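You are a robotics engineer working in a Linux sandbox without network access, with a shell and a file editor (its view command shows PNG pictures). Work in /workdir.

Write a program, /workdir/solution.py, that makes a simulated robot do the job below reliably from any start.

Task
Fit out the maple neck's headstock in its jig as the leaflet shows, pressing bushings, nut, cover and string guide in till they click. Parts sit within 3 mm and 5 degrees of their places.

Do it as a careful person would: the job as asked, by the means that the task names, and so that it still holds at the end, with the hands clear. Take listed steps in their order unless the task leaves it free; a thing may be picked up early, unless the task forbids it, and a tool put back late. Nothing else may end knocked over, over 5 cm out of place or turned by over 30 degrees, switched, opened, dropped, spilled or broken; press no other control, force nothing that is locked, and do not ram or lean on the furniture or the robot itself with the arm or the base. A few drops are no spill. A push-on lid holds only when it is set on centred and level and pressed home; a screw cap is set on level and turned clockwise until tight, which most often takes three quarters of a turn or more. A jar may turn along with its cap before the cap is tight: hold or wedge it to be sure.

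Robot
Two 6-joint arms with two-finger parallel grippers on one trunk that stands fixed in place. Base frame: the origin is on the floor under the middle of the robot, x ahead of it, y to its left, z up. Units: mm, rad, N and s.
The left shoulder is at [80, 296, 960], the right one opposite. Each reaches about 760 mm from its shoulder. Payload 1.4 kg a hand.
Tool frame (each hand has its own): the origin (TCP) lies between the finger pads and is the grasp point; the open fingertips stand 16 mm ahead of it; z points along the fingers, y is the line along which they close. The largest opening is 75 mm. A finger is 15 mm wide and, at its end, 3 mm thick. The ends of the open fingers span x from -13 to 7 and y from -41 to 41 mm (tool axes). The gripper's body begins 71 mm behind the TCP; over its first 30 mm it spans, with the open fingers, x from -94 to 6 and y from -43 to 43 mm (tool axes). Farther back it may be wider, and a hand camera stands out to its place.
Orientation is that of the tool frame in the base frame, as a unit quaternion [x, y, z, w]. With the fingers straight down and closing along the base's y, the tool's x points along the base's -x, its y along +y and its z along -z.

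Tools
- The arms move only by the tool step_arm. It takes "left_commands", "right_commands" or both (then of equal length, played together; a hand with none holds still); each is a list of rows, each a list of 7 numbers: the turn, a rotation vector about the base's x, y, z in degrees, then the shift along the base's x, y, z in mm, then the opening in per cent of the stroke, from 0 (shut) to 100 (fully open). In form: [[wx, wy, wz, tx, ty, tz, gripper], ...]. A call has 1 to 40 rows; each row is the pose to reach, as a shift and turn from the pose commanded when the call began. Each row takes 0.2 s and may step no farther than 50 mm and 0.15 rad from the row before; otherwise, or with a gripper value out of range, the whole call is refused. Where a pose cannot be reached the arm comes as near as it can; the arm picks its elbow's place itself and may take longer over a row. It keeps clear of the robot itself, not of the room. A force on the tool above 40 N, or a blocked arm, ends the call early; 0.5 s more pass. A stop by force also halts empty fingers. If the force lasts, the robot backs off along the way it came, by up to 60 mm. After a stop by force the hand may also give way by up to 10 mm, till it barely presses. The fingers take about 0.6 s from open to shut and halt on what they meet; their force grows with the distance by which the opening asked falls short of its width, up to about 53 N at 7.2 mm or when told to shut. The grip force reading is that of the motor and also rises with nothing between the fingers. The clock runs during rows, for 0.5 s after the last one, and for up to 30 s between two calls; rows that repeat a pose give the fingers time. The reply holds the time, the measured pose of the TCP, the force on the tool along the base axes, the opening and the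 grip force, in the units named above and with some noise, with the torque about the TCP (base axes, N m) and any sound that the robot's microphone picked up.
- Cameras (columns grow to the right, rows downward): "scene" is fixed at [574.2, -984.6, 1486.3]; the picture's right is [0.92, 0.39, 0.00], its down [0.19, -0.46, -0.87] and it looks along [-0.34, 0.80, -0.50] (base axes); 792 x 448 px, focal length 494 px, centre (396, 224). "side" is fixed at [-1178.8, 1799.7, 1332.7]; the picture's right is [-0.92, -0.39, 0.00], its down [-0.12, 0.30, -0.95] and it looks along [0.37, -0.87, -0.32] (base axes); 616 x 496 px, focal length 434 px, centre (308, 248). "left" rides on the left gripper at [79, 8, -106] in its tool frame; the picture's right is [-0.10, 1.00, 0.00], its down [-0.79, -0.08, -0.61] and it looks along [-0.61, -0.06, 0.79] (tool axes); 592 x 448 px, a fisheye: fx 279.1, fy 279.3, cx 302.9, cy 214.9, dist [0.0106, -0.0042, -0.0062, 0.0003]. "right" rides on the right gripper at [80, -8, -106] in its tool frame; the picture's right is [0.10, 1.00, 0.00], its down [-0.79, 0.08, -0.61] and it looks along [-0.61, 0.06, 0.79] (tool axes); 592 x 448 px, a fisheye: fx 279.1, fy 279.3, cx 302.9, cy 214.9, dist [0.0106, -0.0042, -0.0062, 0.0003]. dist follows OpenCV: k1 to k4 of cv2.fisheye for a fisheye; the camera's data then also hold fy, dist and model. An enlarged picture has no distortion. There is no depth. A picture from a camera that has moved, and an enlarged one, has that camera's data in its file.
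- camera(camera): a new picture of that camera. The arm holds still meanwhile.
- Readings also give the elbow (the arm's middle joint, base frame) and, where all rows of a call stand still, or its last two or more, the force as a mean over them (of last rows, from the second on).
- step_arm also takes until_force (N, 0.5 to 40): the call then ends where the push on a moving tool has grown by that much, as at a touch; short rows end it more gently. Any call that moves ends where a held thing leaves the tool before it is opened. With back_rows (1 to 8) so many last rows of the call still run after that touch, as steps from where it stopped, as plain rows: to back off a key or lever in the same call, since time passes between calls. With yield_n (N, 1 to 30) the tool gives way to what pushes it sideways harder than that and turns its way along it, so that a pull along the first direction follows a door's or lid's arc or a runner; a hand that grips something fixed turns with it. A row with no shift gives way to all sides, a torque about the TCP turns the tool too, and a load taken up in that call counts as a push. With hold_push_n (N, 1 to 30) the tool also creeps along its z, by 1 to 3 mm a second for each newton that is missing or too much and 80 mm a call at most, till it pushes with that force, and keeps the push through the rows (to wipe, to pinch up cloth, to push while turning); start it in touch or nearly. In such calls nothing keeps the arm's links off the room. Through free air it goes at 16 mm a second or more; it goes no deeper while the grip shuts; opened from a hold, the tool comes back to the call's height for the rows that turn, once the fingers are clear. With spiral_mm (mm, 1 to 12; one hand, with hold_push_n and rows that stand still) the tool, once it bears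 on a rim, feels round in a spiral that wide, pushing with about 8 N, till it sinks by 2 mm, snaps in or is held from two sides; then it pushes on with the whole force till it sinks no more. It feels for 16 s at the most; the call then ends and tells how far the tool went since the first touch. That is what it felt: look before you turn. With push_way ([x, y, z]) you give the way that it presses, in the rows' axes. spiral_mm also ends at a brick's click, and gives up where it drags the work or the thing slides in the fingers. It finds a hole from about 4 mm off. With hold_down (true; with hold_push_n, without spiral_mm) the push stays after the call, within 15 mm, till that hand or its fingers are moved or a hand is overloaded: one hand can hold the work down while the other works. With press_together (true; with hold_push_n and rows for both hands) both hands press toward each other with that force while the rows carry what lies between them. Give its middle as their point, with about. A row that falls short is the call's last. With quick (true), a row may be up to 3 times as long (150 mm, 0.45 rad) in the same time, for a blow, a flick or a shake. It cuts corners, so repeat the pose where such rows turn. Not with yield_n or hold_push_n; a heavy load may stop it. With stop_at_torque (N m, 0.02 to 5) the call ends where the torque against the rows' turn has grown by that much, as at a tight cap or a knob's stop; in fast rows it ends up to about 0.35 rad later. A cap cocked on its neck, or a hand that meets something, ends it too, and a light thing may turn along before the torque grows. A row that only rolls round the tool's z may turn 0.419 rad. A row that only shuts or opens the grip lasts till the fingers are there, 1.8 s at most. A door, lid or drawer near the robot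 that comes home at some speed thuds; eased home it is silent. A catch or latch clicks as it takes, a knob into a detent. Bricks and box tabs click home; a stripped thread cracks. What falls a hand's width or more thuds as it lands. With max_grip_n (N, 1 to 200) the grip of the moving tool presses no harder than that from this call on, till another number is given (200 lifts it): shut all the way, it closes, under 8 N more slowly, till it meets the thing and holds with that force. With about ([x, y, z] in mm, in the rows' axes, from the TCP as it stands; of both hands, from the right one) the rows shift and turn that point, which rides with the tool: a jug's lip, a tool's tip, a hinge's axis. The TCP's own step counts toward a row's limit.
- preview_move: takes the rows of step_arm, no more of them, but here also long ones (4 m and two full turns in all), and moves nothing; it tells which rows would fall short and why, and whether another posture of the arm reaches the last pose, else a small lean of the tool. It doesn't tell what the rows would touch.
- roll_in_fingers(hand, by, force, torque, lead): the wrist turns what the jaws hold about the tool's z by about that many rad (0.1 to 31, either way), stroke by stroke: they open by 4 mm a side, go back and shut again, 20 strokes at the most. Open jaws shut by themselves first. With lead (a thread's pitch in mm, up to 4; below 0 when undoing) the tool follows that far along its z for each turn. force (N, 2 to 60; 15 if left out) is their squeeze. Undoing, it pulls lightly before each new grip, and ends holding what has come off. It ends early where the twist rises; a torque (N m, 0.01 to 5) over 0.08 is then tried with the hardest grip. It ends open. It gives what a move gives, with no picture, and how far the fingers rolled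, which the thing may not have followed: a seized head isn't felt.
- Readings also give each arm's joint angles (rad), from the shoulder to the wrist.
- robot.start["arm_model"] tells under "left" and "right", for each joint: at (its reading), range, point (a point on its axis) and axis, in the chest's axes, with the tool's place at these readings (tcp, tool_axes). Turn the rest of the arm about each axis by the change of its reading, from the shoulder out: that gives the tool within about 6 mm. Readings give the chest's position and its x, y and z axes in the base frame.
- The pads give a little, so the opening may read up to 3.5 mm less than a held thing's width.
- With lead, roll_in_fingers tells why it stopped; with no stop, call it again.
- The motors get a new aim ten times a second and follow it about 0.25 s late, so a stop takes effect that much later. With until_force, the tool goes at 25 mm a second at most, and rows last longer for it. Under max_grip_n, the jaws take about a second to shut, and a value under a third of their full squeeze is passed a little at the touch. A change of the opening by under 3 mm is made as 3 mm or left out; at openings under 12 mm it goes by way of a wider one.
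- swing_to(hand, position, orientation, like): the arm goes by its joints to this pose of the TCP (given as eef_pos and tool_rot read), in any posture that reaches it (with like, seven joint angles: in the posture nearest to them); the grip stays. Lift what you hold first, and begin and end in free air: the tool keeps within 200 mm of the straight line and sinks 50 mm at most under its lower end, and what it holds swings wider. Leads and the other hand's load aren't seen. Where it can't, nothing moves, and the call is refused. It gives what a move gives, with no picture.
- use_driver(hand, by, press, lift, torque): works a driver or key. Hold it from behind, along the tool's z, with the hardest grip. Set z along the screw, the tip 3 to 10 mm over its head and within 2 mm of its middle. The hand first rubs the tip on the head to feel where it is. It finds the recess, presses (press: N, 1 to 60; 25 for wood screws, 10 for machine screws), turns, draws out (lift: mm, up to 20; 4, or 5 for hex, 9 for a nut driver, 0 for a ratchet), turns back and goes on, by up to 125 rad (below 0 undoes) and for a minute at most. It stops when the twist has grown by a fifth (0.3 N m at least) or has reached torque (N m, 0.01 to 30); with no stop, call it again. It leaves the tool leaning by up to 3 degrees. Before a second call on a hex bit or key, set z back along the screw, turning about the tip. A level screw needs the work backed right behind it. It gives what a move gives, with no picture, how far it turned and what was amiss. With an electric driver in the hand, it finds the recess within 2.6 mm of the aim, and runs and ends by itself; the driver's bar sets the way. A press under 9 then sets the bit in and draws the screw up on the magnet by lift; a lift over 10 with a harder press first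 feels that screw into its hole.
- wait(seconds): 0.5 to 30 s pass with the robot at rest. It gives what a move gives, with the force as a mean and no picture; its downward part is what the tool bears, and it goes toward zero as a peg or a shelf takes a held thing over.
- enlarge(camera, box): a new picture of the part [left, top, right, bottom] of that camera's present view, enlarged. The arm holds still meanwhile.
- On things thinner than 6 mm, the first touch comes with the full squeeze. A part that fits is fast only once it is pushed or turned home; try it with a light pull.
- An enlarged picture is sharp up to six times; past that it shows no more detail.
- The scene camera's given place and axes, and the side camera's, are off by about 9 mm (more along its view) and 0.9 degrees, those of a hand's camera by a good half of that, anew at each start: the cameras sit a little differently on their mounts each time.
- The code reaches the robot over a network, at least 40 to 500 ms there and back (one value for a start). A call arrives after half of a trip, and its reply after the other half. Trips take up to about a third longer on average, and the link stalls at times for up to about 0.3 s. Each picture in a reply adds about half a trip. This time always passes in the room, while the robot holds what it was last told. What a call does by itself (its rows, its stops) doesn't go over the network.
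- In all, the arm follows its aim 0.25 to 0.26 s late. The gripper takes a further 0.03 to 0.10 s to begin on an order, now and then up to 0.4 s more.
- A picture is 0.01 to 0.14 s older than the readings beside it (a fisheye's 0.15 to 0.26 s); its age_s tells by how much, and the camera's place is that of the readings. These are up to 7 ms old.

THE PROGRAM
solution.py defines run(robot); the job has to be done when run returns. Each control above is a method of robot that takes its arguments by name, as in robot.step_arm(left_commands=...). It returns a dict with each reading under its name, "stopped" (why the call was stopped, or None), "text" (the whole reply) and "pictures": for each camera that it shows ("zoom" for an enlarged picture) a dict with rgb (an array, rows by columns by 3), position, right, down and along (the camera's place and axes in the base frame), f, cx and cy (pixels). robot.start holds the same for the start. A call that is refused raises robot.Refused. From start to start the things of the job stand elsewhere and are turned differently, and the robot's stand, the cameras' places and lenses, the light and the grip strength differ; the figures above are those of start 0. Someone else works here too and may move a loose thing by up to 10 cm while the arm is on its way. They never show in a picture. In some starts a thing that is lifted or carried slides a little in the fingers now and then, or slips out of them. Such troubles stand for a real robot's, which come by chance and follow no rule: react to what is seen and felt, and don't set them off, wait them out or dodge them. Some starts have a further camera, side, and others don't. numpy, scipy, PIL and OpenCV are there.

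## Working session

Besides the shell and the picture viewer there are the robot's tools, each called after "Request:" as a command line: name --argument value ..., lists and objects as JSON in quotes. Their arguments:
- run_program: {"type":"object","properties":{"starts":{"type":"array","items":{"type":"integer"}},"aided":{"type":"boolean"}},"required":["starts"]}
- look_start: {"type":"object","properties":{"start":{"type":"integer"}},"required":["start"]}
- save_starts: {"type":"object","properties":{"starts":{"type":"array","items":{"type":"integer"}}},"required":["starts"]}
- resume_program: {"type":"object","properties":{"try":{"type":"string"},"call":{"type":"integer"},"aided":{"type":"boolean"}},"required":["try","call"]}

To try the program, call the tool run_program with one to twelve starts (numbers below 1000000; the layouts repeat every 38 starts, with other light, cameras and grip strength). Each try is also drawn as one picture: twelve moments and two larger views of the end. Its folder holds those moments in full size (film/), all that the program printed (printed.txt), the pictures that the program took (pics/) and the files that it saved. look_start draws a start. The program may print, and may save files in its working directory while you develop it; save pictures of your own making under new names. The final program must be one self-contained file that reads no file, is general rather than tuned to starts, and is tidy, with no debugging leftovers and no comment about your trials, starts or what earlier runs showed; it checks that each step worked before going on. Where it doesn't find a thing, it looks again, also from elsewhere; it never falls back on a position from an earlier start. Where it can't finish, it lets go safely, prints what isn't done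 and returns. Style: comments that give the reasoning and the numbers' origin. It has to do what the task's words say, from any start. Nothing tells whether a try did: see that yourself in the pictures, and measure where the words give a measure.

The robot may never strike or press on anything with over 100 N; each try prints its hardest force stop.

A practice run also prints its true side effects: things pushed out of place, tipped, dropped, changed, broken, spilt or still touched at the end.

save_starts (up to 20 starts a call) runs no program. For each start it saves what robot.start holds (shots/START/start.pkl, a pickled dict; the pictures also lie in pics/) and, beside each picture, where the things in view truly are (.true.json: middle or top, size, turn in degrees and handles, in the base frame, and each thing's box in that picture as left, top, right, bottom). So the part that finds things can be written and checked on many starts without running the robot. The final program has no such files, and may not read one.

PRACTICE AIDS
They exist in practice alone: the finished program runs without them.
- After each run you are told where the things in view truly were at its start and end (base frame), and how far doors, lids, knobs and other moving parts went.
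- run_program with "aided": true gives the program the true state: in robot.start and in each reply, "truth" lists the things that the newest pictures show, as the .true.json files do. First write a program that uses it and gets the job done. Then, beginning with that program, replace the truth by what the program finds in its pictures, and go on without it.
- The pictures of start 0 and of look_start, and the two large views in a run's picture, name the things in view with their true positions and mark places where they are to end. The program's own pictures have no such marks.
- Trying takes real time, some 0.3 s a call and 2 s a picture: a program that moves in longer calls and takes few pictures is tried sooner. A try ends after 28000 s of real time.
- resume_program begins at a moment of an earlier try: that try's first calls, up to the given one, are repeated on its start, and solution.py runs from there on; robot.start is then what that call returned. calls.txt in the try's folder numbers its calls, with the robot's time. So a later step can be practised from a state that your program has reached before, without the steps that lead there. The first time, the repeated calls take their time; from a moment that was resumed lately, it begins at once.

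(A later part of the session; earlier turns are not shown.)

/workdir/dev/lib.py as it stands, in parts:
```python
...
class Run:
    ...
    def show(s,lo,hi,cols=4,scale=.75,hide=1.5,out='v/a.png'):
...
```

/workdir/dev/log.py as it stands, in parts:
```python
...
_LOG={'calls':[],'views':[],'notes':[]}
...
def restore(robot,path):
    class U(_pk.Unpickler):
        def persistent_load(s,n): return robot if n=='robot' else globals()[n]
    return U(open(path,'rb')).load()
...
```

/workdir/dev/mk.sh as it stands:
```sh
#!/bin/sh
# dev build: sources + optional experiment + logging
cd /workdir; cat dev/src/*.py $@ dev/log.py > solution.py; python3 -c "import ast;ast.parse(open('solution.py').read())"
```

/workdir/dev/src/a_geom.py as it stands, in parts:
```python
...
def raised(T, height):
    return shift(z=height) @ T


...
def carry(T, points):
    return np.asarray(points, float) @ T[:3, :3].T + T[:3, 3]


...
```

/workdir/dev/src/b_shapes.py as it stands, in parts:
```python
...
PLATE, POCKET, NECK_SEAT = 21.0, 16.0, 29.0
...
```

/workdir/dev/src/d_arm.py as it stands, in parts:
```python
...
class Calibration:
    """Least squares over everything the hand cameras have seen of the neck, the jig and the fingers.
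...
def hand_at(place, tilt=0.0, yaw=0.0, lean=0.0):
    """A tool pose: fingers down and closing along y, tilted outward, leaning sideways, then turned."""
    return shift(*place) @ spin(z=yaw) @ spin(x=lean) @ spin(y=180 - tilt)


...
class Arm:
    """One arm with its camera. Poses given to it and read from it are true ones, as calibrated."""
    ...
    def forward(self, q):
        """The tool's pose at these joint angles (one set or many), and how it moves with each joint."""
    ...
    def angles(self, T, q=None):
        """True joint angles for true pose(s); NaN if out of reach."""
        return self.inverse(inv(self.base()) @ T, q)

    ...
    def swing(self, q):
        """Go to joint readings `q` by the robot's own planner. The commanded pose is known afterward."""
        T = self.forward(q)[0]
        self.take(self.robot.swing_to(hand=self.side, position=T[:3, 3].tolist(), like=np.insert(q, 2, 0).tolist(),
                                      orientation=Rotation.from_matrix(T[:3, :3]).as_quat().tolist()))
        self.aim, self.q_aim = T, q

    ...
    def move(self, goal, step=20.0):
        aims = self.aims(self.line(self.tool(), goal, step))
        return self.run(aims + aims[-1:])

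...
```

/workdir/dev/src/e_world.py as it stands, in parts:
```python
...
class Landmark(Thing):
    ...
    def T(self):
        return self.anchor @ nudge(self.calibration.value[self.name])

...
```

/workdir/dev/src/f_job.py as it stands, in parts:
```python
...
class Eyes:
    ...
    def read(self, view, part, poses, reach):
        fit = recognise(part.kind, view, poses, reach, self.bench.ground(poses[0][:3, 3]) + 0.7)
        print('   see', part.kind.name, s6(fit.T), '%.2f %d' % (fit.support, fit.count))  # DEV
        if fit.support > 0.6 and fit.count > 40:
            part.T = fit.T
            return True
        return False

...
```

Request:
resume_program --try "024_start5" --call 236 --aided true

```text
start 5: the program ran to its end; ended at 389 s after 32 calls; force stops 0; side effects: none; picture: runs/027_start5/film.png
truly, at the start (base frame, mm): fretted maple neck middle [307.0, 2.0, 753.0], turned -90.0 degrees; gold machine head middle [445.0, -334.0, 760.0], turned -18.0 degrees; gold machine head middle [453.0, -18.0, 760.0], turned 96.0 degrees; gold machine head middle [395.0, -259.0, 760.0], turned -86.0 degrees; gold machine head middle [392.0, -187.0, 760.0], turned 165.0 degrees; gold machine head middle [401.0, -122.0, 760.0], turned -62.0 degrees; gold machine head middle [469.0, -120.0, 760.0], turned -167.0 degrees; gold bushing middle [430.0, 362.0, 757.0], turned -78.0 degrees; gold bushing middle [430.0, 326.0, 757.0], turned -86.0 degrees; gold bushing middle [418.0, 292.0, 757.0], turned -94.0 degrees; gold bushing middle [418.0, 246.0, 757.0], turned -94.0 degrees; gold bushing middle [419.0, 209.0, 757.0], turned -96.0 degrees; gold bushing middle [415.0, 155.0, 757.0], turned -96.0 degrees; truss rod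 cover middle [425.0, 115.0, 753.0], turned -90.0 degrees; silver string guide middle [425.0, 73.0, 753.0], turned -90.0 degrees; white string nut middle [425.0, 37.0, 757.0], turned -90.0 degrees
truly, at the end (base frame, mm): fretted maple neck middle [526.0, 4.0, 800.0], turned -90.0 degrees; gold machine head middle [559.0, -295.0, 779.0], turned -91.0 degrees; gold machine head middle [491.0, -215.0, 777.0], turned 90.0 degrees; gold machine head middle [559.0, -253.0, 777.0], turned -90.0 degrees; gold machine head middle [491.0, -253.0, 777.0], turned 90.0 degrees; gold machine head middle [559.0, -210.0, 779.0], turned -90.0 degrees; gold machine head middle [495.0, -291.0, 782.0], turned 90.0 degrees; gold bushing middle [430.0, 362.0, 757.0], turned -78.0 degrees; gold bushing middle [430.0, 326.0, 757.0], turned -86.0 degrees; gold bushing middle [418.0, 292.0, 757.0], turned -94.0 degrees; gold bushing middle [418.0, 246.0, 757.0], turned -94.0 degrees; gold bushing middle [419.0, 209.0, 757.0], turned -96.0 degrees; gold bushing middle [415.0, 155.0, 757.0], turned -96.0 degrees; truss rod cover middle [425.0, 115.0, 753.0], turned -90.0 degrees; silver string guide middle [425.0, 73.0, 753.0], turned -90.0 degrees; white string nut middle [425.0, 37.0, 757.0], turned -90.0 degrees
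neck grip right [120  10   0   0] 0.05028566016483922 0.2970725770812579 2.7472388374877332
neck grip left [470   0   0   0] 0.0 0.41886198793048157 2.7948324314287825
   neck right [0.68 1.53 0.22 0.1  0.   0.28] 0.99 267
   land 2 [-0.89 -0.06  0.74] [ 0.82 -0.25  0.97]
   neck left [ 0.49  0.26 -0.89  0.19  0.07 -0.01] 0.89 240
   land 3 [-0.44  0.53 -0.41] [ 1.63 -0.19  1.12]
[43.2, 54.8]
   neck right [ 0.22 -0.63 -0.13  0.26 -0.09 -0.29] 0.98 186
   neck left [ 3.33 -0.37  0.46 -0.01 -0.03  0.35] 0.89 173
   bring [ 0.22 -0.29  0.23  0.81 -1.11 -0.43] [array([-0.19,  0.36, -0.54,  0.15, -0.18, -0.03]), array([-0.45,  1.14,  0.22,  0.03,  0.1 ,  0.05])] [43.2, 54.8] [[1.1, 0.0, -5.7], [-0.8, -0.4, -5.3]]
   neck right [ 0.02 -0.01 -0.07  0.01 -0.08 -0.01] 0.99 186
   neck left [ 0.05  0.06 -1.49  0.18 -0.14 -0.  ] 0.89 174
   bring [-0.31  0.31 -1.44 -1.89 -0.18 -0.22] [array([-0.03, -0.38,  1.79, -0.17,  0.04, -0.15]), array([ 0.9 ,  0.11,  1.08, -0.1 ,  0.15, -0.11])] [43.2, 54.8] [[-8.4, -2.0, -2.4], [-9.2, 1.7, -2.3]]
   neck right [-0.01  0.04  0.06 -0.05 -0.05 -0.02] 0.99 144
   neck left [-0.32  0.1  -1.95  0.24 -0.09 -0.04] 0.90 174
   bring [ 0.06 -0.35  2.24  0.57 -0.09  1.46] [array([ 0.63,  0.43, -2.7 ,  0.22,  0.2 ,  0.36]), array([ 2.74,  0.04,  0.04, -0.18,  0.22,  0.41])] [43.2, 54.8] [[2.2, 0.2, -1.0], [2.0, -1.4, -3.9]]
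   bring [-0.49  0.3  -2.82 -1.22  0.49  2.1 ] [array([ 0.37, -0.31,  2.82, -0.  , -0.14, -0.08]), array([ 1.37, -0.62,  0.13, -0.27, -0.21,  0.01])] [43.2, 54.8] [[-0.5, 0.9, -1.8], [4.2, -1.6, -0.3]]
   bring [ -2.52  -0.95 -18.33  -2.26  -0.18  -1.9 ] [array([ 3.12,  0.96, 18.01,  0.15, -0.82,  0.12]), array([ 4.98, -0.01,  5.45, -0.43, -0.88,  0.29])] [43.2, 54.8] [[7.1, 2.3, 6.7], [-0.1, -1.0, 1.7]]
   neck right [ 0.32 -1.07  7.37 -3.05  0.03  0.14] 0.98 148
   neck left [-0.64 -0.47 18.84 -2.27  0.22 -0.07] 0.89 173
   bring [ -2.55  -1.62 -21.98  -1.86  -0.18  -5.91] [array([ 3.31,  1.74, 21.01,  0.47, -1.04,  0.15]), array([ 4.51,  0.12,  6.66, -0.09, -0.67,  0.29])] [43.2, 54.8] [[6.2, 2.9, 11.8], [-5.0, 1.8, 3.9]]
   neck right [ 0.31 -1.12  7.65 -3.17  0.15  0.16] 0.99 161
   neck left [-0.99 -0.48 21.61 -2.6  -0.06 -0.12] 0.90 172
[ 0.98  0.18  0.   -0.1   0.04  1.03] 0.06692913385826772
== checkpoint neck call 32
calls 32 pics 13 real 28 s cpu 2 s
```

```bash
cd /workdir; cat > dev/t.py <<'E'
exec(open('dev/lib.py').read())
R=Run(27);R.show(0,99,5,0.62)
E
python3 dev/t.py
```

```text
(no output)
```

View /workdir/v/a.png

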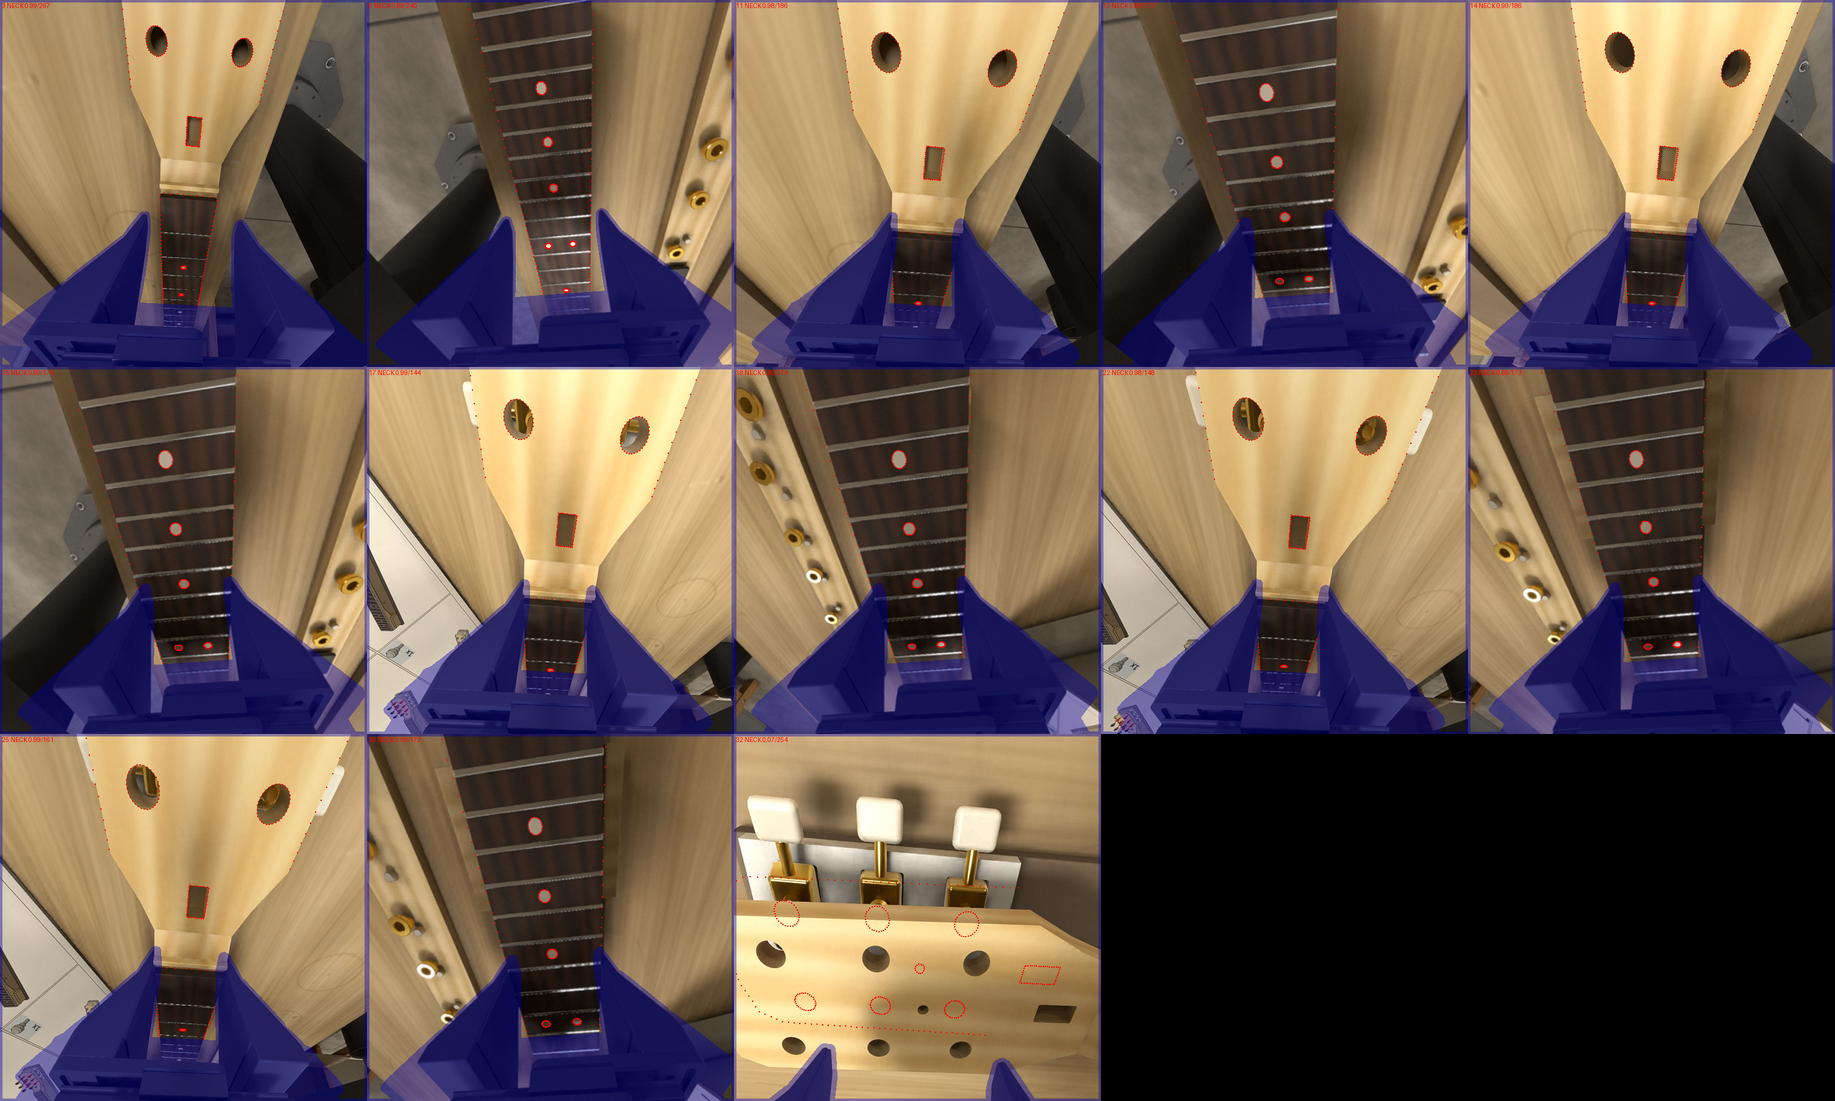

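```bash
cd /workdir; cat > dev/t.py <<'E'
exec(open('dev/lib.py').read())
np.set_printoptions(precision=1,suppress=True,linewidth=200)
L=pickle.load(open('runs/025_start5/log.pkl','rb'))
N=[n for n in L['notes'] if n['kind']=='run']
q0=N[0]['aims'][-1];K=np.array([80,80,80,10,10,10])
print(L['calls'][20][2]['text'])
X=[];Y=[]
for i,n in enumerate(N):
    r=L['calls'][n['n']-1][2]
    F=np.array(r.get('right_mean force',r['right_contact_force']));M=np.array(r['right_moment'])*1000
    tau=-np.r_[F,M]@n['J']/1000
    c=np.array(r['right_joint angles'])[[0,1,3,4,5,6]]
    X.append((n['aims'][-1]-c)*1e3);Y.append(tau/K*1e3)
    if i<60 or 78<i<90: print(i,'aim',((n['aims'][-1]-q0)*1e3).round(0).astype(int),'aim-q',X[-1].round(0),'tau/k',Y[-1].round(0),'diff',(Y[-1]-X[-1]).round(0))
X=np.array(X);Y=np.array(Y)
for j in range(6):
    p=np.polyfit(X[:,j],Y[:,j],1);print(j,p,np.std(Y[:,j]-np.polyval(p,X[:,j])),X[:,j].std())
E
python3 dev/t.py | cut -c1-190
```

```text
time_s: 20.9
left_eef_pos: [302.5, 141.5, 972.0]
left_tool_rot: [0.001, 1.0, -0.006, 0.003]
left_contact_force: [-0.5, -0.1, 0.0]
left_moment: [0.0, -0.01, -0.05]
left_width: 75.1
left_grasp_force: 0.0
left_joint angles: [0.501, 0.201, 0.0, 1.634, 1.295, 1.562, 0.499]
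left_elbow: [123.9, 264.9, 1219.0]
right_eef_pos: [516.2, -250.6, 848.7]
right_tool_rot: [0.004, 0.997, 0.003, 0.083]
right_contact_force: [3.2, -0.3, -0.1]
right_moment: [0.02, 0.04, -0.03]
right_width: 75.1
right_grasp_force: 0.1
right_joint angles: [0.101, 0.829, 0.0, 1.164, 0.983, 1.581, 0.108]
right_elbow: [273.0, -278.0, 1139.1]
right joints allow a turn about the tool's z of: [1.92, -2.094]
chest position: [0.1, 0.0, 959.9]
chest axes: [[1.0, 0.0, 0.0], [0.0, 1.0, 0.0], [0.0, 0.0, 1.0]]
0 aim [0 0 0 0 0 0] aim-q [ 6.  7.  1. -7.  9. -9.] tau/k [   2.  -13.  -25. -155.    0.   -2.] diff [  -4.  -21.  -26. -148.   -9.    6.]
1 aim [0 0 0 0 0 0] aim-q [ 6.  7.  1. -7.  9. -9.] tau/k [   2.  -11.  -23. -149.    1.    0.] diff [  -4.  -18.  -24. -142.   -8.    9.]
2 aim [0 0 0 0 0 0] aim-q [ 4.  7.  3. -7.  9. -9.] tau/k [   3.  -12.  -24. -154.   -3.   -2.] diff [  -1.  -20.  -27. -147.  -12.    7.]
3 aim [0 0 0 0 0 0] aim-q [ 4.  7.  3. -7.  9. -9.] tau/k [   3.  -10.  -22. -141.   -4.   -2.] diff [  -1.  -18.  -25. -134.  -13.    7.]
4 aim [0 0 0 0 0 0] aim-q [ 4.  5.  3. -7.  9. -9.] tau/k [   2.   -9.  -21. -137.   -1.    1.] diff [  -2.  -15.  -24. -130.  -10.   10.]
5 aim [0 0 0 0 0 2] aim-q [ 4.  5.  3. -7.  9. -7.] tau/k [   3.  -11.  -21. -129.   -0.   -3.] diff [  -1.  -17.  -24. -122.   -9.    4.]
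6 aim [ 0  0  0  0  0 -2] aim-q [  4.   5.   3.  -7.   9. -11.] tau/k [   2.  -10.  -21. -131.    2.   -5.] diff [  -2.  -16.  -24. -124.   -7.    6.]
7 aim [0 0 0 0 0 2] aim-q [ 4.  5.  3. -7.  9. -7.] tau/k [   1.   -3.  -17. -134.    6.   -2.] diff [  -3.   -8.  -20. -127.   -3.    4.]
8 aim [ 0  0  0  0  0 -2] aim-q [ 4.  5.  3. -7.  9. -9.] tau/k [   4.  -11.  -24. -152.   -4.    3.] diff [  -0.  -16.  -26. -145.  -13.   11.]
9 aim [0 0 0 0 0 2] aim-q [ 4.  5.  5. -7.  9. -5.] tau/k [   2.   -9.  -21. -142.    2.    2.] diff [  -2.  -14.  -26. -135.   -7.    7.]
10 aim [ 0  0  0  0  0 -2] aim-q [ 4.  5.  5. -7.  9. -7.] tau/k [   4.  -15.  -31. -195.   -8.    3.] diff [   0.  -21.  -36. -188.  -17.   10.]
11 aim [0 0 0 0 0 2] aim-q [ 4.  5.  7. -7.  9. -3.] tau/k [   8.  -14.  -25. -149.  -17.    3.] diff [   4.  -19.  -32. -142.  -26.    5.]
12 aim [ 0  0  0  0  0 -2] aim-q [ 4.  5.  5. -5.  9. -7.] tau/k [  4.  -0.  -4. -32.  -5.   3.] diff [ -0.  -6.  -8. -27. -14.  10.]
13 aim [0 0 0 0 0 2] aim-q [ 4.  5.  5. -5.  9. -3.] tau/k [  0.  -1.  -7. -54.   2.   1.] diff [ -4.  -7. -12. -49.  -7.   3.]
14 aim [ 0  0  0  0  0 -2] aim-q [ 4.  5.  3. -5.  9. -7.] tau/k [-2.  8. 10. 48. 10. -8.] diff [-6.  2.  8. 53.  1. -2.]
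15 aim [0 0 0 0 0 2] aim-q [ 4.  5.  5. -5.  9. -3.] tau/k [  5.  -0.  -7. -64.  -9.   0.] diff [  1.  -6. -12. -59. -18.   3.]
16 aim [ 0  0  0  0  0 -2] aim-q [ 4.  5.  5. -5.  9. -7.] tau/k [  0.  -3. -10. -75.   2.  -2.] diff [ -4.  -9. -15. -70.  -7.   5.]
17 aim [0 0 5 0 0 0] aim-q [ 4.  5.  6. -4.  9. -5.] tau/k [ 5.  9. 12. 54. -6. -2.] diff [  1.   4.   6.  58. -15.   3.]
18 aim [ 0  0 10  0  0  0] aim-q [ 4.  5.  3. -2.  8. -5.] tau/k [  1.  -7. -12. -73.   5.  -3.] diff [ -3. -12. -15. -71.  -3.   1.]
19 aim [ 0  0 15  0  0  0] aim-q [ 4.  5. -1.  3.  8. -5.] tau/k [ 4.  3. 11. 73. -9. -2.] diff [  0.  -2.  12.  70. -17.   2.]
20 aim [ 0  0 20  0  0  0] aim-q [ 4.  5. -5.  5.  8. -3.] tau/k [-7.  4.  3. 12. 26. -7.] diff [-11.  -2.   9.   7.  18.  -4.]
21 aim [ 0  0 25  0  0  0] aim-q [  4.   7. -12.   7.   8.  -2.] tau/k [ 3.  7. 14. 85.  1. -5.] diff [-1. -1. 26. 78. -7. -4.]
22 aim [ 0  0 30  0  0  0] aim-q [ 4.  5. -7.  7.  8. -2.] tau/k [  -1.  -13.  -20. -102.   12.  -11.] diff [  -5.  -18.  -12. -109.    4.   -9.]
23 aim [ 0  0 35  0  0  0] aim-q [ 4.  7. -2.  7.  8. -2.] tau/k [-0.  6. 10. 52.  6. -4.] diff [-4. -1. 12. 45. -2. -3.]
24 aim [ 0  0 40  0  0  0] aim-q [ 4.  7.  3.  3.  6. -2.] tau/k [  3.  10.  19. 112.  -1. -10.] diff [ -1.   2.  16. 109.  -7.  -9.]
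25 aim [ 0  0 35  0  0  0] aim-q [ 4.  5.  5. -4.  6. -2.] tau/k [-0.  4.  1. -8.  3. -1.] diff [-4. -2. -4. -4. -3.  0.]
26 aim [ 0  0 30  0  0  0] aim-q [ 6.  5.  5. -7.  4. -3.] tau/k [-0.  6.  9. 48. 10.  5.] diff [-6.  0.  5. 55.  6.  7.]
27 aim [ 0  0 25  0  0  0] aim-q [4. 5. 2. 2. 6. 0.] tau/k [-3.  7.  6. 14. 12. -5.] diff [-7.  2.  4. 12.  6. -6.]
28 aim [ 0  0 20  0  0  0] aim-q [ 4.  3. -3.  2.  6.  0.] tau/k [  -0.  -12.  -19. -107.    3.   -4.] diff [  -4.  -16.  -16. -109.   -3.   -4.]
29 aim [ 0  0 15  0  0  0] aim-q [ 2.  3.  6. -4.  4. -2.] tau/k [ -1.  -4.  -8. -47.   9.   1.] diff [ -3.  -8. -14. -43.   5.   3.]
30 aim [ 0  0 10  0  0  0] aim-q [ 2.  3. 11. -7.  4. -2.] tau/k [  3.  14.  27. 163.  -1.   5.] diff [  1.  10.  17. 170.  -5.   7.]
31 aim [0 0 5 0 0 0] aim-q [ 2.  1.  8. -7.  6. -2.] tau/k [  2.  -5.  -5. -22.  -7.   3.] diff [  0.  -6. -13. -15. -13.   5.]
32 aim [0 0 0 0 0 0] aim-q [ 2.  1.  1. -0.  6. -2.] tau/k [-2.  7. 14. 81.  7. -1.] diff [-4.  6. 13. 81.  1.  0.]
33 aim [ 0  0 -5  0  0  0] aim-q [ 2.  1. -2. -0.  6. -2.] tau/k [  4.  -4.  -3.  -8. -10.   4.] diff [  2.  -6.  -1.  -8. -16.   5.]
34 aim [  0   0 -10   0   0   0] aim-q [ 2.  1. -5. -0.  6. -2.] tau/k [  4.  -6.  -6. -26. -11.   9.] diff [  2.  -7.  -1. -26. -17.  10.]
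35 aim [  0   0 -15   0   0   0] aim-q [  2.   1. -10.  -0.   6.  -2.] tau/k [  6. -11. -17. -89. -14.   4.] diff [  4. -13.  -6. -89. -20.   5.]
36 aim [  0   0 -20   0   0   0] aim-q [ 4.  1. -5. -2.  6. -2.] tau/k [ -7.  -0.  -2. -17.  24.  -5.] diff [-11.  -2.   4. -15.  18.  -3.]
37 aim [  0   0 -25   0   0   0] aim-q [ 4.  1. -6. -2.  6. -2.] tau/k [   5.  -12.  -21. -122.  -10.    6.] diff [   1.  -14.  -14. -120.  -16.    8.]
38 aim [  0   0 -30   0   0   0] aim-q [ 4.  1.  3. -5.  6. -2.] tau/k [   4.   -8.  -20. -134.   -7.    9.] diff [   0.  -10.  -23. -129.  -13.   10.]
39 aim [  0   0 -35   0   0   0] aim-q [ 2.  1. -4.  2.  6. -2.] tau/k [-0.  2.  3. 13.  2. -2.] diff [-2.  0.  7. 11. -4. -0.]
40 aim [  0   0 -40   0   0   0] aim-q [ 2.  1. -7.  2.  4. -2.] tau/k [  1.  -6. -14. -94.  -4.  11.] diff [ -1.  -8.  -7. -96.  -8.  13.]
41 aim [  0   0 -35   0   0   0] aim-q [ 2.  1. -2.  2.  4. -2.] tau/k [  6.  -9. -11. -58. -14.   6.] diff [  4. -10.  -9. -60. -18.   7.]
42 aim [  0   0 -30   0   0   0] aim-q [ 2.  1.  1.  2.  4. -2.] tau/k [1. 5. 3. 2. 0. 2.] diff [-1.  3.  2.  0. -4.  4.]
43 aim [  0   0 -25   0   0   0] aim-q [ 2.  1.  8. -2.  4. -2.] tau/k [ -5.  -1.  -5. -41.  14.  -5.] diff [ -7.  -2. -13. -39.  10.  -4.]
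44 aim [  0   0 -20   0   0   0] aim-q [ 2.  1.  4. -0.  4. -2.] tau/k [ 1. 10. 13. 63. -0.  0.] diff [-1.  9. 10. 63. -4.  2.]
45 aim [  0   0 -15   0   0   0] aim-q [ 2.  1.  6. -0.  4. -2.] tau/k [ 1.  7. 10. 58. -4.  1.] diff [-1.  5.  5. 58. -8.  2.]
46 aim [  0   0 -10   0   0   0] aim-q [ 2.  1. -2.  3.  4. -2.] tau/k [ 0.  5.  3.  3. -0.  3.] diff [-2.  3.  5.  0. -4.  5.]
47 aim [ 0  0 -5  0  0  0] aim-q [-0.  1.  2. -0.  4. -2.] tau/k [  1.  -1.  -9. -69.  -4.   5.] diff [  1.  -2. -10. -69.  -8.   7.]
48 aim [0 0 0 0 0 0] aim-q [-0.  1.  5. -0.  4. -2.] tau/k [ 2. 12. 16. 76. -2. -3.] diff [ 2. 10. 11. 76. -6. -1.]
49 aim [0 0 0 5 0 0] aim-q [ 2.  1.  1.  3.  4. -2.] tau/k [ 2.  2.  5. 34. -1. -1.] diff [-0.  1.  5. 31. -5.  0.]
50 aim [ 0  0  0 10  0  0] aim-q [ 2.  1. -0.  5.  4.  0.] tau/k [   0.  -13.  -20. -108.    0.    2.] diff [  -2.  -14.  -20. -113.   -4.    2.]
51 aim [ 0  0  0 15  0  0] aim-q [ 2.  1. -0.  4.  4.  0.] tau/k [ -0.  -4.  -4. -15.   2.   2.] diff [ -2.  -5.  -4. -19.  -2.   1.]
52 aim [ 0  0  0 20  0  0] aim-q [ 2.  1. -0.  4.  4. -2.] tau/k [ -3.  -7. -11. -59.  10.   1.] diff [ -5.  -8. -11. -63.   6.   2.]
53 aim [ 0  0  0 25  0  0] aim-q [ 2.  1. -2.  9.  4.  0.] tau/k [  3.  -3.  -4. -15. -10.   1.] diff [  1.  -5.  -1. -24. -14.   0.]
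54 aim [ 0  0  0 30  0  0] aim-q [ 2.  1. -2.  7.  4. -2.] tau/k [  2.  -2.  -3. -14.  -2.   2.] diff [ -0.  -4.  -1. -21.  -6.   4.]
55 aim [ 0  0  0 35  0  0] aim-q [ 2.  1. -0.  5.  4.  0.] tau/k [ -1. -12. -16. -77.   1.   9.] diff [ -3. -13. -15. -82.  -4.   8.]
56 aim [ 0  0  0 40  0  0] aim-q [ 2.  1. -0.  5.  4.  0.] tau/k [ -1.  -7. -13. -70.   7.   2.] diff [ -3.  -9. -12. -75.   3.   2.]
57 aim [ 0  0  0 35  0  0] aim-q [ 2.  1.  1. -0.  4.  0.] tau/k [  1.  -9. -16. -93.   1.  -1.] diff [ -1. -11. -17. -93.  -3.  -2.]
58 aim [ 0  0  0 30  0  0] aim-q [ 2.  1.  1.  2.  4. -2.] tau/k [ 1.  3.  2. -0. -0.  1.] diff [-1.  2.  1. -2. -4.  3.]
59 aim [ 0  0  0 25  0  0] aim-q [ 2.  1.  1. -3.  4. -2.] tau/k [-2.  0. -0. -4. 10. -1.] diff [-4. -1. -1. -1.  6.  0.]
79 aim [ 0  0  0 -5  0  0] aim-q [-0.  1. -0. 12.  2. -2.] tau/k [ 3.  8. 12. 71. -7. -1.] diff [ 3.  6. 13. 59. -9.  1.]
80 aim [0 0 0 0 0 0] aim-q [ 2.  1. -0.  9.  4.  0.] tau/k [-2.  5.  4. 19.  5.  0.] diff [-4.  3.  5. 10.  1. -0.]
81 aim [0 0 0 0 5 0] aim-q [-0.  0. -7.  7.  4. -2.] tau/k [  -3.  -20.  -37. -220.   18.    3.] diff [  -3.  -21.  -30. -227.   14.    4.]
82 aim [ 0  0  0  0 10  0] aim-q [-0.  1. -7.  7. 11. -2.] tau/k [  0.  -2.  -3. -20.   1.  -2.] diff [  0.  -3.   4. -27. -10.  -0.]
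83 aim [ 0  0  0  0 15  0] aim-q [-0.  1. -9.  7. 12.  0.] tau/k [ 2. 11. 13. 57.  3. -3.] diff [  2.  10.  22.  50. -10.  -4.]
84 aim [ 0  0  0  0 20  0] aim-q [-0.  1. -7.  7.  7.  0.] tau/k [  1.  -4.  -5. -24.   6.   1.] diff [  1.  -5.   3. -31.  -1.   0.]
85 aim [ 0  0  0  0 25  0] aim-q [-0.  1. -7.  7. 12.  0.] tau/k [ 11.  -8. -13. -73. -29.   6.] diff [ 11.  -9.  -6. -80. -41.   5.]
86 aim [ 0  0  0  0 30  0] aim-q [-1.  1. -7.  7.  6. -2.] tau/k [  1.  -6. -14. -86.   1.   6.] diff [  2.  -8.  -6. -93.  -5.   7.]
87 aim [ 0  0  0  0 35  0] aim-q [-0.  0. -6.  5. 11.  0.] tau/k [   3.  -13.  -23. -133.   -6.    3.] diff [   3.  -14.  -17. -138.  -17.    3.]
88 aim [ 0  0  0  0 40  0] aim-q [-1.  0. -2.  3.  4. -2.] tau/k [  -1.  -12.  -23. -136.   11.    1.] diff [  -0.  -13.  -21. -139.    7.    3.]
89 aim [ 0  0  0  0 35  0] aim-q [-0.  1. -4.  5.  1. -2.] tau/k [ 1. -1.  2. 20. -3.  1.] diff [ 1. -2.  6. 15. -4.  3.]
0 [0.2 0.7] 2.970382238629511 1.7908473870915256
1 [ 0.1 -2.4] 7.225036374602687 7.690122144472646
2 [ 0.1 -4.4] 12.778241403832343 4.135493534953905
3 [  4.2 -24.6] 76.97322519209774 5.169774039041202
4 [ 0.3 -1.2] 8.914482442525197 5.433966367904285
5 [0.2 0.6] 3.8147191673183594 2.3835544356945477
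```

```bash
cd /workdir; cat > dev/x7.py <<'E'

def run(robot):
    _LOG['talk']=0
    A=Arm(robot,'right',Calibration());A.swing(A.angles(hand_at((520,-250,850),10)))
    q0=A.q_aim.copy();E=np.eye(6)/1000
    def go(tag,q,n=2):
        t=A.reply['time_s'];A.swing(q);c=np.array(A.reply['right_joint angles'])[A.JOINTS]
        print(tag,((q-q0)*1e3).round(0).astype(int),((c-q0)*1e3).round(0).astype(int),np.array(A.reply['right_eef_pos'])-A.forward(q0)[0][:3,3],'%.1f'%(A.reply['time_s']-t))
    for k in range(3): go('still',q0)
    for j,st in ((2,5),(3,5),(4,5),(1,6)):
        for k in [*range(1,9),*range(7,-1,-1)]: go('j%d'%j,q0+E[j]*st*k)
    print(A.reply['text'])
E
sh dev/mk.sh dev/x7.py
```

```text
(no output)
```

Request:
run_program --starts '[5]' --aided true

```text
start 5: the program ran to its end; ended at 54 s after 68 calls; force stops 0; side effects: none; picture: runs/028_start5/film.png
truly, at the start (base frame, mm): fretted maple neck middle [307.0, 2.0, 753.0], turned -90.0 degrees; gold machine head middle [445.0, -334.0, 760.0], turned -18.0 degrees; gold machine head middle [453.0, -18.0, 760.0], turned 96.0 degrees; gold machine head middle [395.0, -259.0, 760.0], turned -86.0 degrees; gold machine head middle [392.0, -187.0, 760.0], turned 165.0 degrees; gold machine head middle [401.0, -122.0, 760.0], turned -62.0 degrees; gold machine head middle [469.0, -120.0, 760.0], turned -167.0 degrees; gold bushing middle [430.0, 362.0, 757.0], turned -78.0 degrees; gold bushing middle [430.0, 326.0, 757.0], turned -86.0 degrees; gold bushing middle [418.0, 292.0, 757.0], turned -94.0 degrees; gold bushing middle [418.0, 246.0, 757.0], turned -94.0 degrees; gold bushing middle [419.0, 209.0, 757.0], turned -96.0 degrees; gold bushing middle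 [415.0, 155.0, 757.0], turned -96.0 degrees; truss rod cover middle [425.0, 115.0, 753.0], turned -90.0 degrees; silver string guide middle [425.0, 73.0, 753.0], turned -90.0 degrees; white string nut middle [425.0, 37.0, 757.0], turned -90.0 degrees
truly, at the end (base frame, mm): fretted maple neck middle [307.0, 2.0, 753.0], turned -90.0 degrees; gold machine head middle [445.0, -334.0, 760.0], turned -18.0 degrees; gold machine head middle [453.0, -18.0, 760.0], turned 96.0 degrees; gold machine head middle [395.0, -259.0, 760.0], turned -86.0 degrees; gold machine head middle [392.0, -187.0, 760.0], turned 165.0 degrees; gold machine head middle [401.0, -122.0, 760.0], turned -62.0 degrees; gold machine head middle [469.0, -120.0, 760.0], turned -167.0 degrees; gold bushing middle [430.0, 362.0, 757.0], turned -78.0 degrees; gold bushing middle [430.0, 326.0, 757.0], turned -86.0 degrees; gold bushing middle [418.0, 292.0, 757.0], turned -94.0 degrees; gold bushing middle [418.0, 246.0, 757.0], turned -94.0 degrees; gold bushing middle [419.0, 209.0, 757.0], turned -96.0 degrees; gold bushing middle [415.0, 155.0, 757.0], turned -96.0 degrees; truss rod cover middle [425.0, 115.0, 753.0], turned -90.0 degrees; silver string guide middle [425.0, 73.0, 753.0], turned -90.0 degrees; white string nut middle [425.0, 37.0, 757.0], turned -90.0 degrees
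2 -5  2 -2 11  3] [ 0.6 -3.1  1.7] 0.8
j4 [ 0  0  0  0 30  0] [-2 -3  2 -2 22  3] [ 0.5 -4.2  1.6] 0.8
j4 [ 0  0  0  0 35  0] [-2 -5  2 -2 22  3] [ 0.6 -4.8  1.8] 0.8
j4 [ 0  0  0  0 40  0] [ 0 -3  2 -2 34  3] [ 0.8 -6.   1.3] 0.9
j4 [ 0  0  0  0 35  0] [ 0 -3  2 -2 34  5] [ 0.7 -5.7  1.3] 0.8
j4 [ 0  0  0  0 30  0] [-4 -3  2 -3 31  2] [ 1.  -6.5  1.2] 0.8
j4 [ 0  0  0  0 25  0] [ 0 -3  0  0 31  2] [ 0.5 -5.5  1.2] 0.8
j4 [ 0  0  0  0 20  0] [-2 -3  2 -2 27  2] [ 0.8 -5.2  1.4] 0.8
j4 [ 0  0  0  0 15  0] [ 0 -3  0 -2 27  2] [ 0.7 -4.8  1.2] 0.7
j4 [ 0  0  0  0 10  0] [-2 -3  0 -2 18  0] [ 0.5 -3.9  1.3] 0.8
j4 [0 0 0 0 5 0] [ 0 -3  2 -2 20  0] [ 0.2 -3.2  1.6] 0.8
j4 [0 0 0 0 0 0] [ 0 -5  2 -3 10  0] [ 0.6 -2.   1.4] 0.8
j1 [0 6 0 0 0 0] [-2 -1 -1  4 10  0] [-0.7 -2.3  1. ] 0.8
j1 [ 0 12  0  0  0  0] [ 0 -1  0  2 10  0] [-0.3 -1.8  1. ] 0.8
j1 [ 0 18  0  0  0  0] [ 0  0  0  2 10  0] [-0.2 -2.   0.1] 0.8
j1 [ 0 24  0  0  0  0] [-2 11  2  0  6  0] [-1.5 -1.8 -4.7] 0.7
j1 [ 0 30  0  0  0  0] [-4 16  2 -2  6  0] [-2.1 -3.  -7.5] 0.8
j1 [ 0 36  0  0  0  0] [-2 19  2 -2  6  0] [-2.3 -2.2 -8.8] 0.8
j1 [ 0 42  0  0  0  0] [ 0 35 -5  5  6  0] [ -4.4  -2.  -14.6] 0.8
j1 [ 0 48  0  0  0  0] [ 0 35 -3  4  6  0] [ -4.1  -1.3 -14.4] 0.8
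j1 [ 0 42  0  0  0  0] [ 0 35 -3  4  6  0] [ -4.   -1.8 -14.8] 0.8
j1 [ 0 36  0  0  0  0] [-2 35 -3  2  3  0] [ -3.8  -1.8 -14.3] 0.8
j1 [ 0 30  0  0  0  0] [-2 33 -3  2  3  0] [ -3.9  -1.4 -14.1] 0.7
j1 [ 0 24  0  0  0  0] [-4 33 -1  2  3  0] [ -3.7  -2.2 -13.8] 0.8
j1 [ 0 18  0  0  0  0] [ 0 35 -3  4  3  0] [ -4.   -1.4 -14.2] 0.8
j1 [ 0 12  0  0  0  0] [ 0 33 -3  4  4  0] [ -3.6  -1.  -13.7] 0.8
j1 [0 6 0 0 0 0] [-2 30 -3  4  3  0] [ -3.2  -1.6 -12.5] 0.8
j1 [0 0 0 0 0 0] [ 0 19 -3  0  3  0] [-1.5 -1.1 -7.5] 0.8
time_s: 54.1
left_eef_pos: [302.4, 141.5, 972.0]
left_tool_rot: [0.001, 1.0, -0.006, 0.003]
left_contact_force: [0.3, -0.6, -1.0]
left_moment: [-0.02, 0.01, 0.01]
left_width: 75.1
left_grasp_force: 0.0
left_joint angles: [0.501, 0.201, 0.0, 1.634, 1.295, 1.562, 0.499]
left_elbow: [123.9, 264.9, 1219.0]
right_eef_pos: [518.5, -251.1, 842.5]
right_tool_rot: [0.0, 0.997, -0.003, 0.079]
right_contact_force: [7.1, 0.4, 0.0]
right_moment: [-0.01, 0.05, -0.01]
right_width: 75.1
right_grasp_force: 0.1
right_joint angles: [0.105, 0.853, 0.0, 1.145, 0.986, 1.592, 0.103]
right_elbow: [278.1, -276.9, 1133.8]
chest position: [0.1, 0.0, 959.9]
chest axes: [[1.0, 0.0, 0.0], [0.0, 1.0, 0.0], [0.0, 0.0, 1.0]]
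calls 68 pics 0 real 16 s cpu 1 s
```

```bash
cd /workdir; head -70 runs/028_start5/printed.txt
```

```text
still [0 0 0 0 0 0] [-4 -7  6  9 -2  7] [-3.1 -1.4  1.4] 0.8
still [0 0 0 0 0 0] [-4 -7  6  9 -2  7] [-3.  -1.4  1.5] 0.8
still [0 0 0 0 0 0] [-4 -7  6  9 -2  7] [-3.  -1.3  1.5] 0.7
j2 [0 0 5 0 0 0] [-4 -7  6  2 -2  7] [-1.6 -1.3  1.5] 0.8
j2 [ 0  0 10  0  0  0] [-4 -7  6  5 -2  7] [-2.2 -1.2  1.5] 0.8
j2 [ 0  0 15  0  0  0] [-4 -7  7  2 -2  7] [-2.1 -1.1  1.2] 0.8
j2 [ 0  0 20  0  0  0] [-4 -7 14  2 -2  7] [-3.9 -1.  -0.6] 0.8
j2 [ 0  0 25  0  0  0] [-4 -7 23 -2 -2  7] [-5.9 -1.2 -2.8] 0.8
j2 [ 0  0 30  0  0  0] [-4 -7 25  0 -2  7] [-6.5 -1.3 -3.1] 0.8
j2 [ 0  0 35  0  0  0] [-4 -5 32 -2 -2  5] [-8.3 -2.4 -5.3] 0.8
j2 [ 0  0 40  0  0  0] [-2 -7 37 -2 -2  7] [-9.7 -1.6 -6. ] 0.7
j2 [ 0  0 35  0  0  0] [-4 -7 37 -2 -2  7] [-9.9 -1.7 -6.1] 0.9
j2 [ 0  0 30  0  0  0] [-4 -7 34 -2 -4  7] [-8.8 -1.4 -5.4] 0.7
j2 [ 0  0 25  0  0  0] [-4 -5 30  2 -4  7] [-8.2 -1.6 -4.8] 0.8
j2 [ 0  0 20  0  0  0] [-2 -5 30  0 -2  7] [-8.  -1.4 -4.6] 0.8
j2 [ 0  0 15  0  0  0] [-4 -5 21  2 -2  7] [-6.3 -1.3 -3.1] 0.8
j2 [ 0  0 10  0  0  0] [-2 -5 18  2 -2  7] [-5.1 -1.1 -1.9] 0.8
j2 [0 0 5 0 0 0] [-2 -5 14  2 -2  7] [-3.7 -0.9 -1.2] 0.8
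j2 [0 0 0 0 0 0] [-2 -5  9  2 -2  7] [-2.4 -0.8  0.3] 0.7
j3 [0 0 0 5 0 0] [-2 -5  9  0 -2  7] [-2.4 -0.8  0.4] 0.8
j3 [ 0  0  0 10  0  0] [-2 -5  7  5 -2  5] [-2.8 -0.4  0.8] 0.8
j3 [ 0  0  0 15  0  0] [-2 -3  0 16 -2  5] [-3.9 -0.5  1.8] 0.8
j3 [ 0  0  0 20  0  0] [-2 -5  2 16 -2  5] [-3.8 -0.7  2. ] 0.8
j3 [ 0  0  0 25  0  0] [-2 -5  2 18 -2  5] [-4.4 -0.7  2. ] 0.8
j3 [ 0  0  0 30  0  0] [-2 -5  2 18 -2  7] [-4.4 -0.5  2.2] 0.8
j3 [ 0  0  0 35  0  0] [-2 -5  2 28 -4  5] [-7.2 -0.6  2. ] 0.8
j3 [ 0  0  0 40  0  0] [-2 -5  2 30 -2  5] [-7.7 -0.9  1.9] 0.8
j3 [ 0  0  0 35  0  0] [-2 -5  2 32 -2  5] [-7.7 -1.2  1.7] 0.7
j3 [ 0  0  0 30  0  0] [-2 -5 -1 30 -4  3] [-6.7 -0.9  2.6] 0.8
j3 [ 0  0  0 25  0  0] [-2 -3 -1 30 -4  3] [-6.6 -1.1  2.3] 0.8
j3 [ 0  0  0 20  0  0] [-2 -5  0 19 -2  3] [-4.6 -0.7  1.9] 0.8
j3 [ 0  0  0 15  0  0] [-2 -3  0 19 -2  3] [-4.6 -0.4  1.9] 0.8
j3 [ 0  0  0 10  0  0] [-2 -5 -1 11 -2  3] [-1.9 -0.4  2.5] 0.8
j3 [0 0 0 5 0 0] [ 0 -3 -3 12 -2  3] [-2.  -0.3  2.1] 0.8
j3 [0 0 0 0 0 0] [-2 -5 -1  4 -2  5] [-0.3 -0.2  2.4] 0.8
j4 [0 0 0 0 5 0] [-2 -3 -1  4 -2  5] [-0.3 -0.2  2.3] 0.8
j4 [ 0  0  0  0 10  0] [-2 -5  2 -2  1  3] [ 0.1 -0.6  1.5] 0.8
j4 [ 0  0  0  0 15  0] [-2 -3  2 -2  1  3] [ 0.2 -1.6  1.6] 0.7
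j4 [ 0  0  0  0 20  0] [-2 -5  2 -2 11  3] [ 0.4 -2.5  1.5] 0.8
j4 [ 0  0  0  0 25  0] [-2 -5  2 -2 11  3] [ 0.6 -3.1  1.7] 0.8
j4 [ 0  0  0  0 30  0] [-2 -3  2 -2 22  3] [ 0.5 -4.2  1.6] 0.8
j4 [ 0  0  0  0 35  0] [-2 -5  2 -2 22  3] [ 0.6 -4.8  1.8] 0.8
j4 [ 0  0  0  0 40  0] [ 0 -3  2 -2 34  3] [ 0.8 -6.   1.3] 0.9
j4 [ 0  0  0  0 35  0] [ 0 -3  2 -2 34  5] [ 0.7 -5.7  1.3] 0.8
j4 [ 0  0  0  0 30  0] [-4 -3  2 -3 31  2] [ 1.  -6.5  1.2] 0.8
j4 [ 0  0  0  0 25  0] [ 0 -3  0  0 31  2] [ 0.5 -5.5  1.2] 0.8
j4 [ 0  0  0  0 20  0] [-2 -3  2 -2 27  2] [ 0.8 -5.2  1.4] 0.8
j4 [ 0  0  0  0 15  0] [ 0 -3  0 -2 27  2] [ 0.7 -4.8  1.2] 0.7
j4 [ 0  0  0  0 10  0] [-2 -3  0 -2 18  0] [ 0.5 -3.9  1.3] 0.8
j4 [0 0 0 0 5 0] [ 0 -3  2 -2 20  0] [ 0.2 -3.2  1.6] 0.8
j4 [0 0 0 0 0 0] [ 0 -5  2 -3 10  0] [ 0.6 -2.   1.4] 0.8
j1 [0 6 0 0 0 0] [-2 -1 -1  4 10  0] [-0.7 -2.3  1. ] 0.8
j1 [ 0 12  0  0  0  0] [ 0 -1  0  2 10  0] [-0.3 -1.8  1. ] 0.8
j1 [ 0 18  0  0  0  0] [ 0  0  0  2 10  0] [-0.2 -2.   0.1] 0.8
j1 [ 0 24  0  0  0  0] [-2 11  2  0  6  0] [-1.5 -1.8 -4.7] 0.7
j1 [ 0 30  0  0  0  0] [-4 16  2 -2  6  0] [-2.1 -3.  -7.5] 0.8
j1 [ 0 36  0  0  0  0] [-2 19  2 -2  6  0] [-2.3 -2.2 -8.8] 0.8
j1 [ 0 42  0  0  0  0] [ 0 35 -5  5  6  0] [ -4.4  -2.  -14.6] 0.8
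j1 [ 0 48  0  0  0  0] [ 0 35 -3  4  6  0] [ -4.1  -1.3 -14.4] 0.8
j1 [ 0 42  0  0  0  0] [ 0 35 -3  4  6  0] [ -4.   -1.8 -14.8] 0.8
j1 [ 0 36  0  0  0  0] [-2 35 -3  2  3  0] [ -3.8  -1.8 -14.3] 0.8
j1 [ 0 30  0  0  0  0] [-2 33 -3  2  3  0] [ -3.9  -1.4 -14.1] 0.7
j1 [ 0 24  0  0  0  0] [-4 33 -1  2  3  0] [ -3.7  -2.2 -13.8] 0.8
j1 [ 0 18  0  0  0  0] [ 0 35 -3  4  3  0] [ -4.   -1.4 -14.2] 0.8
j1 [ 0 12  0  0  0  0] [ 0 33 -3  4  4  0] [ -3.6  -1.  -13.7] 0.8
j1 [0 6 0 0 0 0] [-2 30 -3  4  3  0] [ -3.2  -1.6 -12.5] 0.8
j1 [0 0 0 0 0 0] [ 0 19 -3  0  3  0] [-1.5 -1.1 -7.5] 0.8
time_s: 54.1
left_eef_pos: [302.4, 141.5, 972.0]
left_tool_rot: [0.001, 1.0, -0.006, 0.003]
```

```bash
cd /workdir; cat > dev/x8.py <<'E'

def run(robot):
    _LOG['talk']=0
    e=restore(robot,'/workdir/runs/024_start5/ck_survey.pkl');b=e.bench;A=e.right;e.busy=[e.busy]
    for a in e.arms: a.load=0
    rng=np.random.default_rng(0)
    G=hand_at(carry(b.jig.T,(-10,0,PLATE+30)),15)
    A.opening=60
    e.go(A,raised(G,20));A.move(G,5)
    q0=A.q_aim.copy();T,J=A.forward(q0);P=np.array([0,0,20.]);R=np.vstack([J[:3]+np.cross(J[3:].T,T[:3,:3]@P).T,J[3:]])
    down=np.linalg.solve(R,[0,0,-1,0,0,0])
    side=np.linalg.solve(R,[0,0,0,1,0,0])
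    pats={'down16':down*16,'all16':down*16+side*0.04,'all8':down*8+side*0.025,'all30':down*30+side*0.08,'all4':down*4+side*0.015}
    for name,v in pats.items():
      for how in ('swing','step1'):
        out=[]
        for k in range(13):
            d=np.r_[rng.normal(0,.8,2),0,0,0,0];q=q0+np.linalg.solve(R,d)
            back=q-v-2*A.FRICTION*np.sign(v)*(np.abs(v)>0.002)
            if how=='swing': A.swing(back);A.swing(q)
            else: A.run([back,back,back,q,q])
            read=carry(A.forward(A.q)[0],(0,0,20));aim=carry(A.forward(q)[0],(0,0,20))
            out.append(np.r_[read-aim,(np.array(A.reply['right_joint angles'])[A.JOINTS]-q)*1e3])
        out=np.array(out)[1:]
        print(name,how,'read-aim',out[:,:3].mean(0),out[:,:3].std(0),'q',out[:,3:].mean(0).round(0),out[:,3:].std(0).round(1))
E
sh dev/mk.sh dev/x8.py
```

```text
(no output)
```

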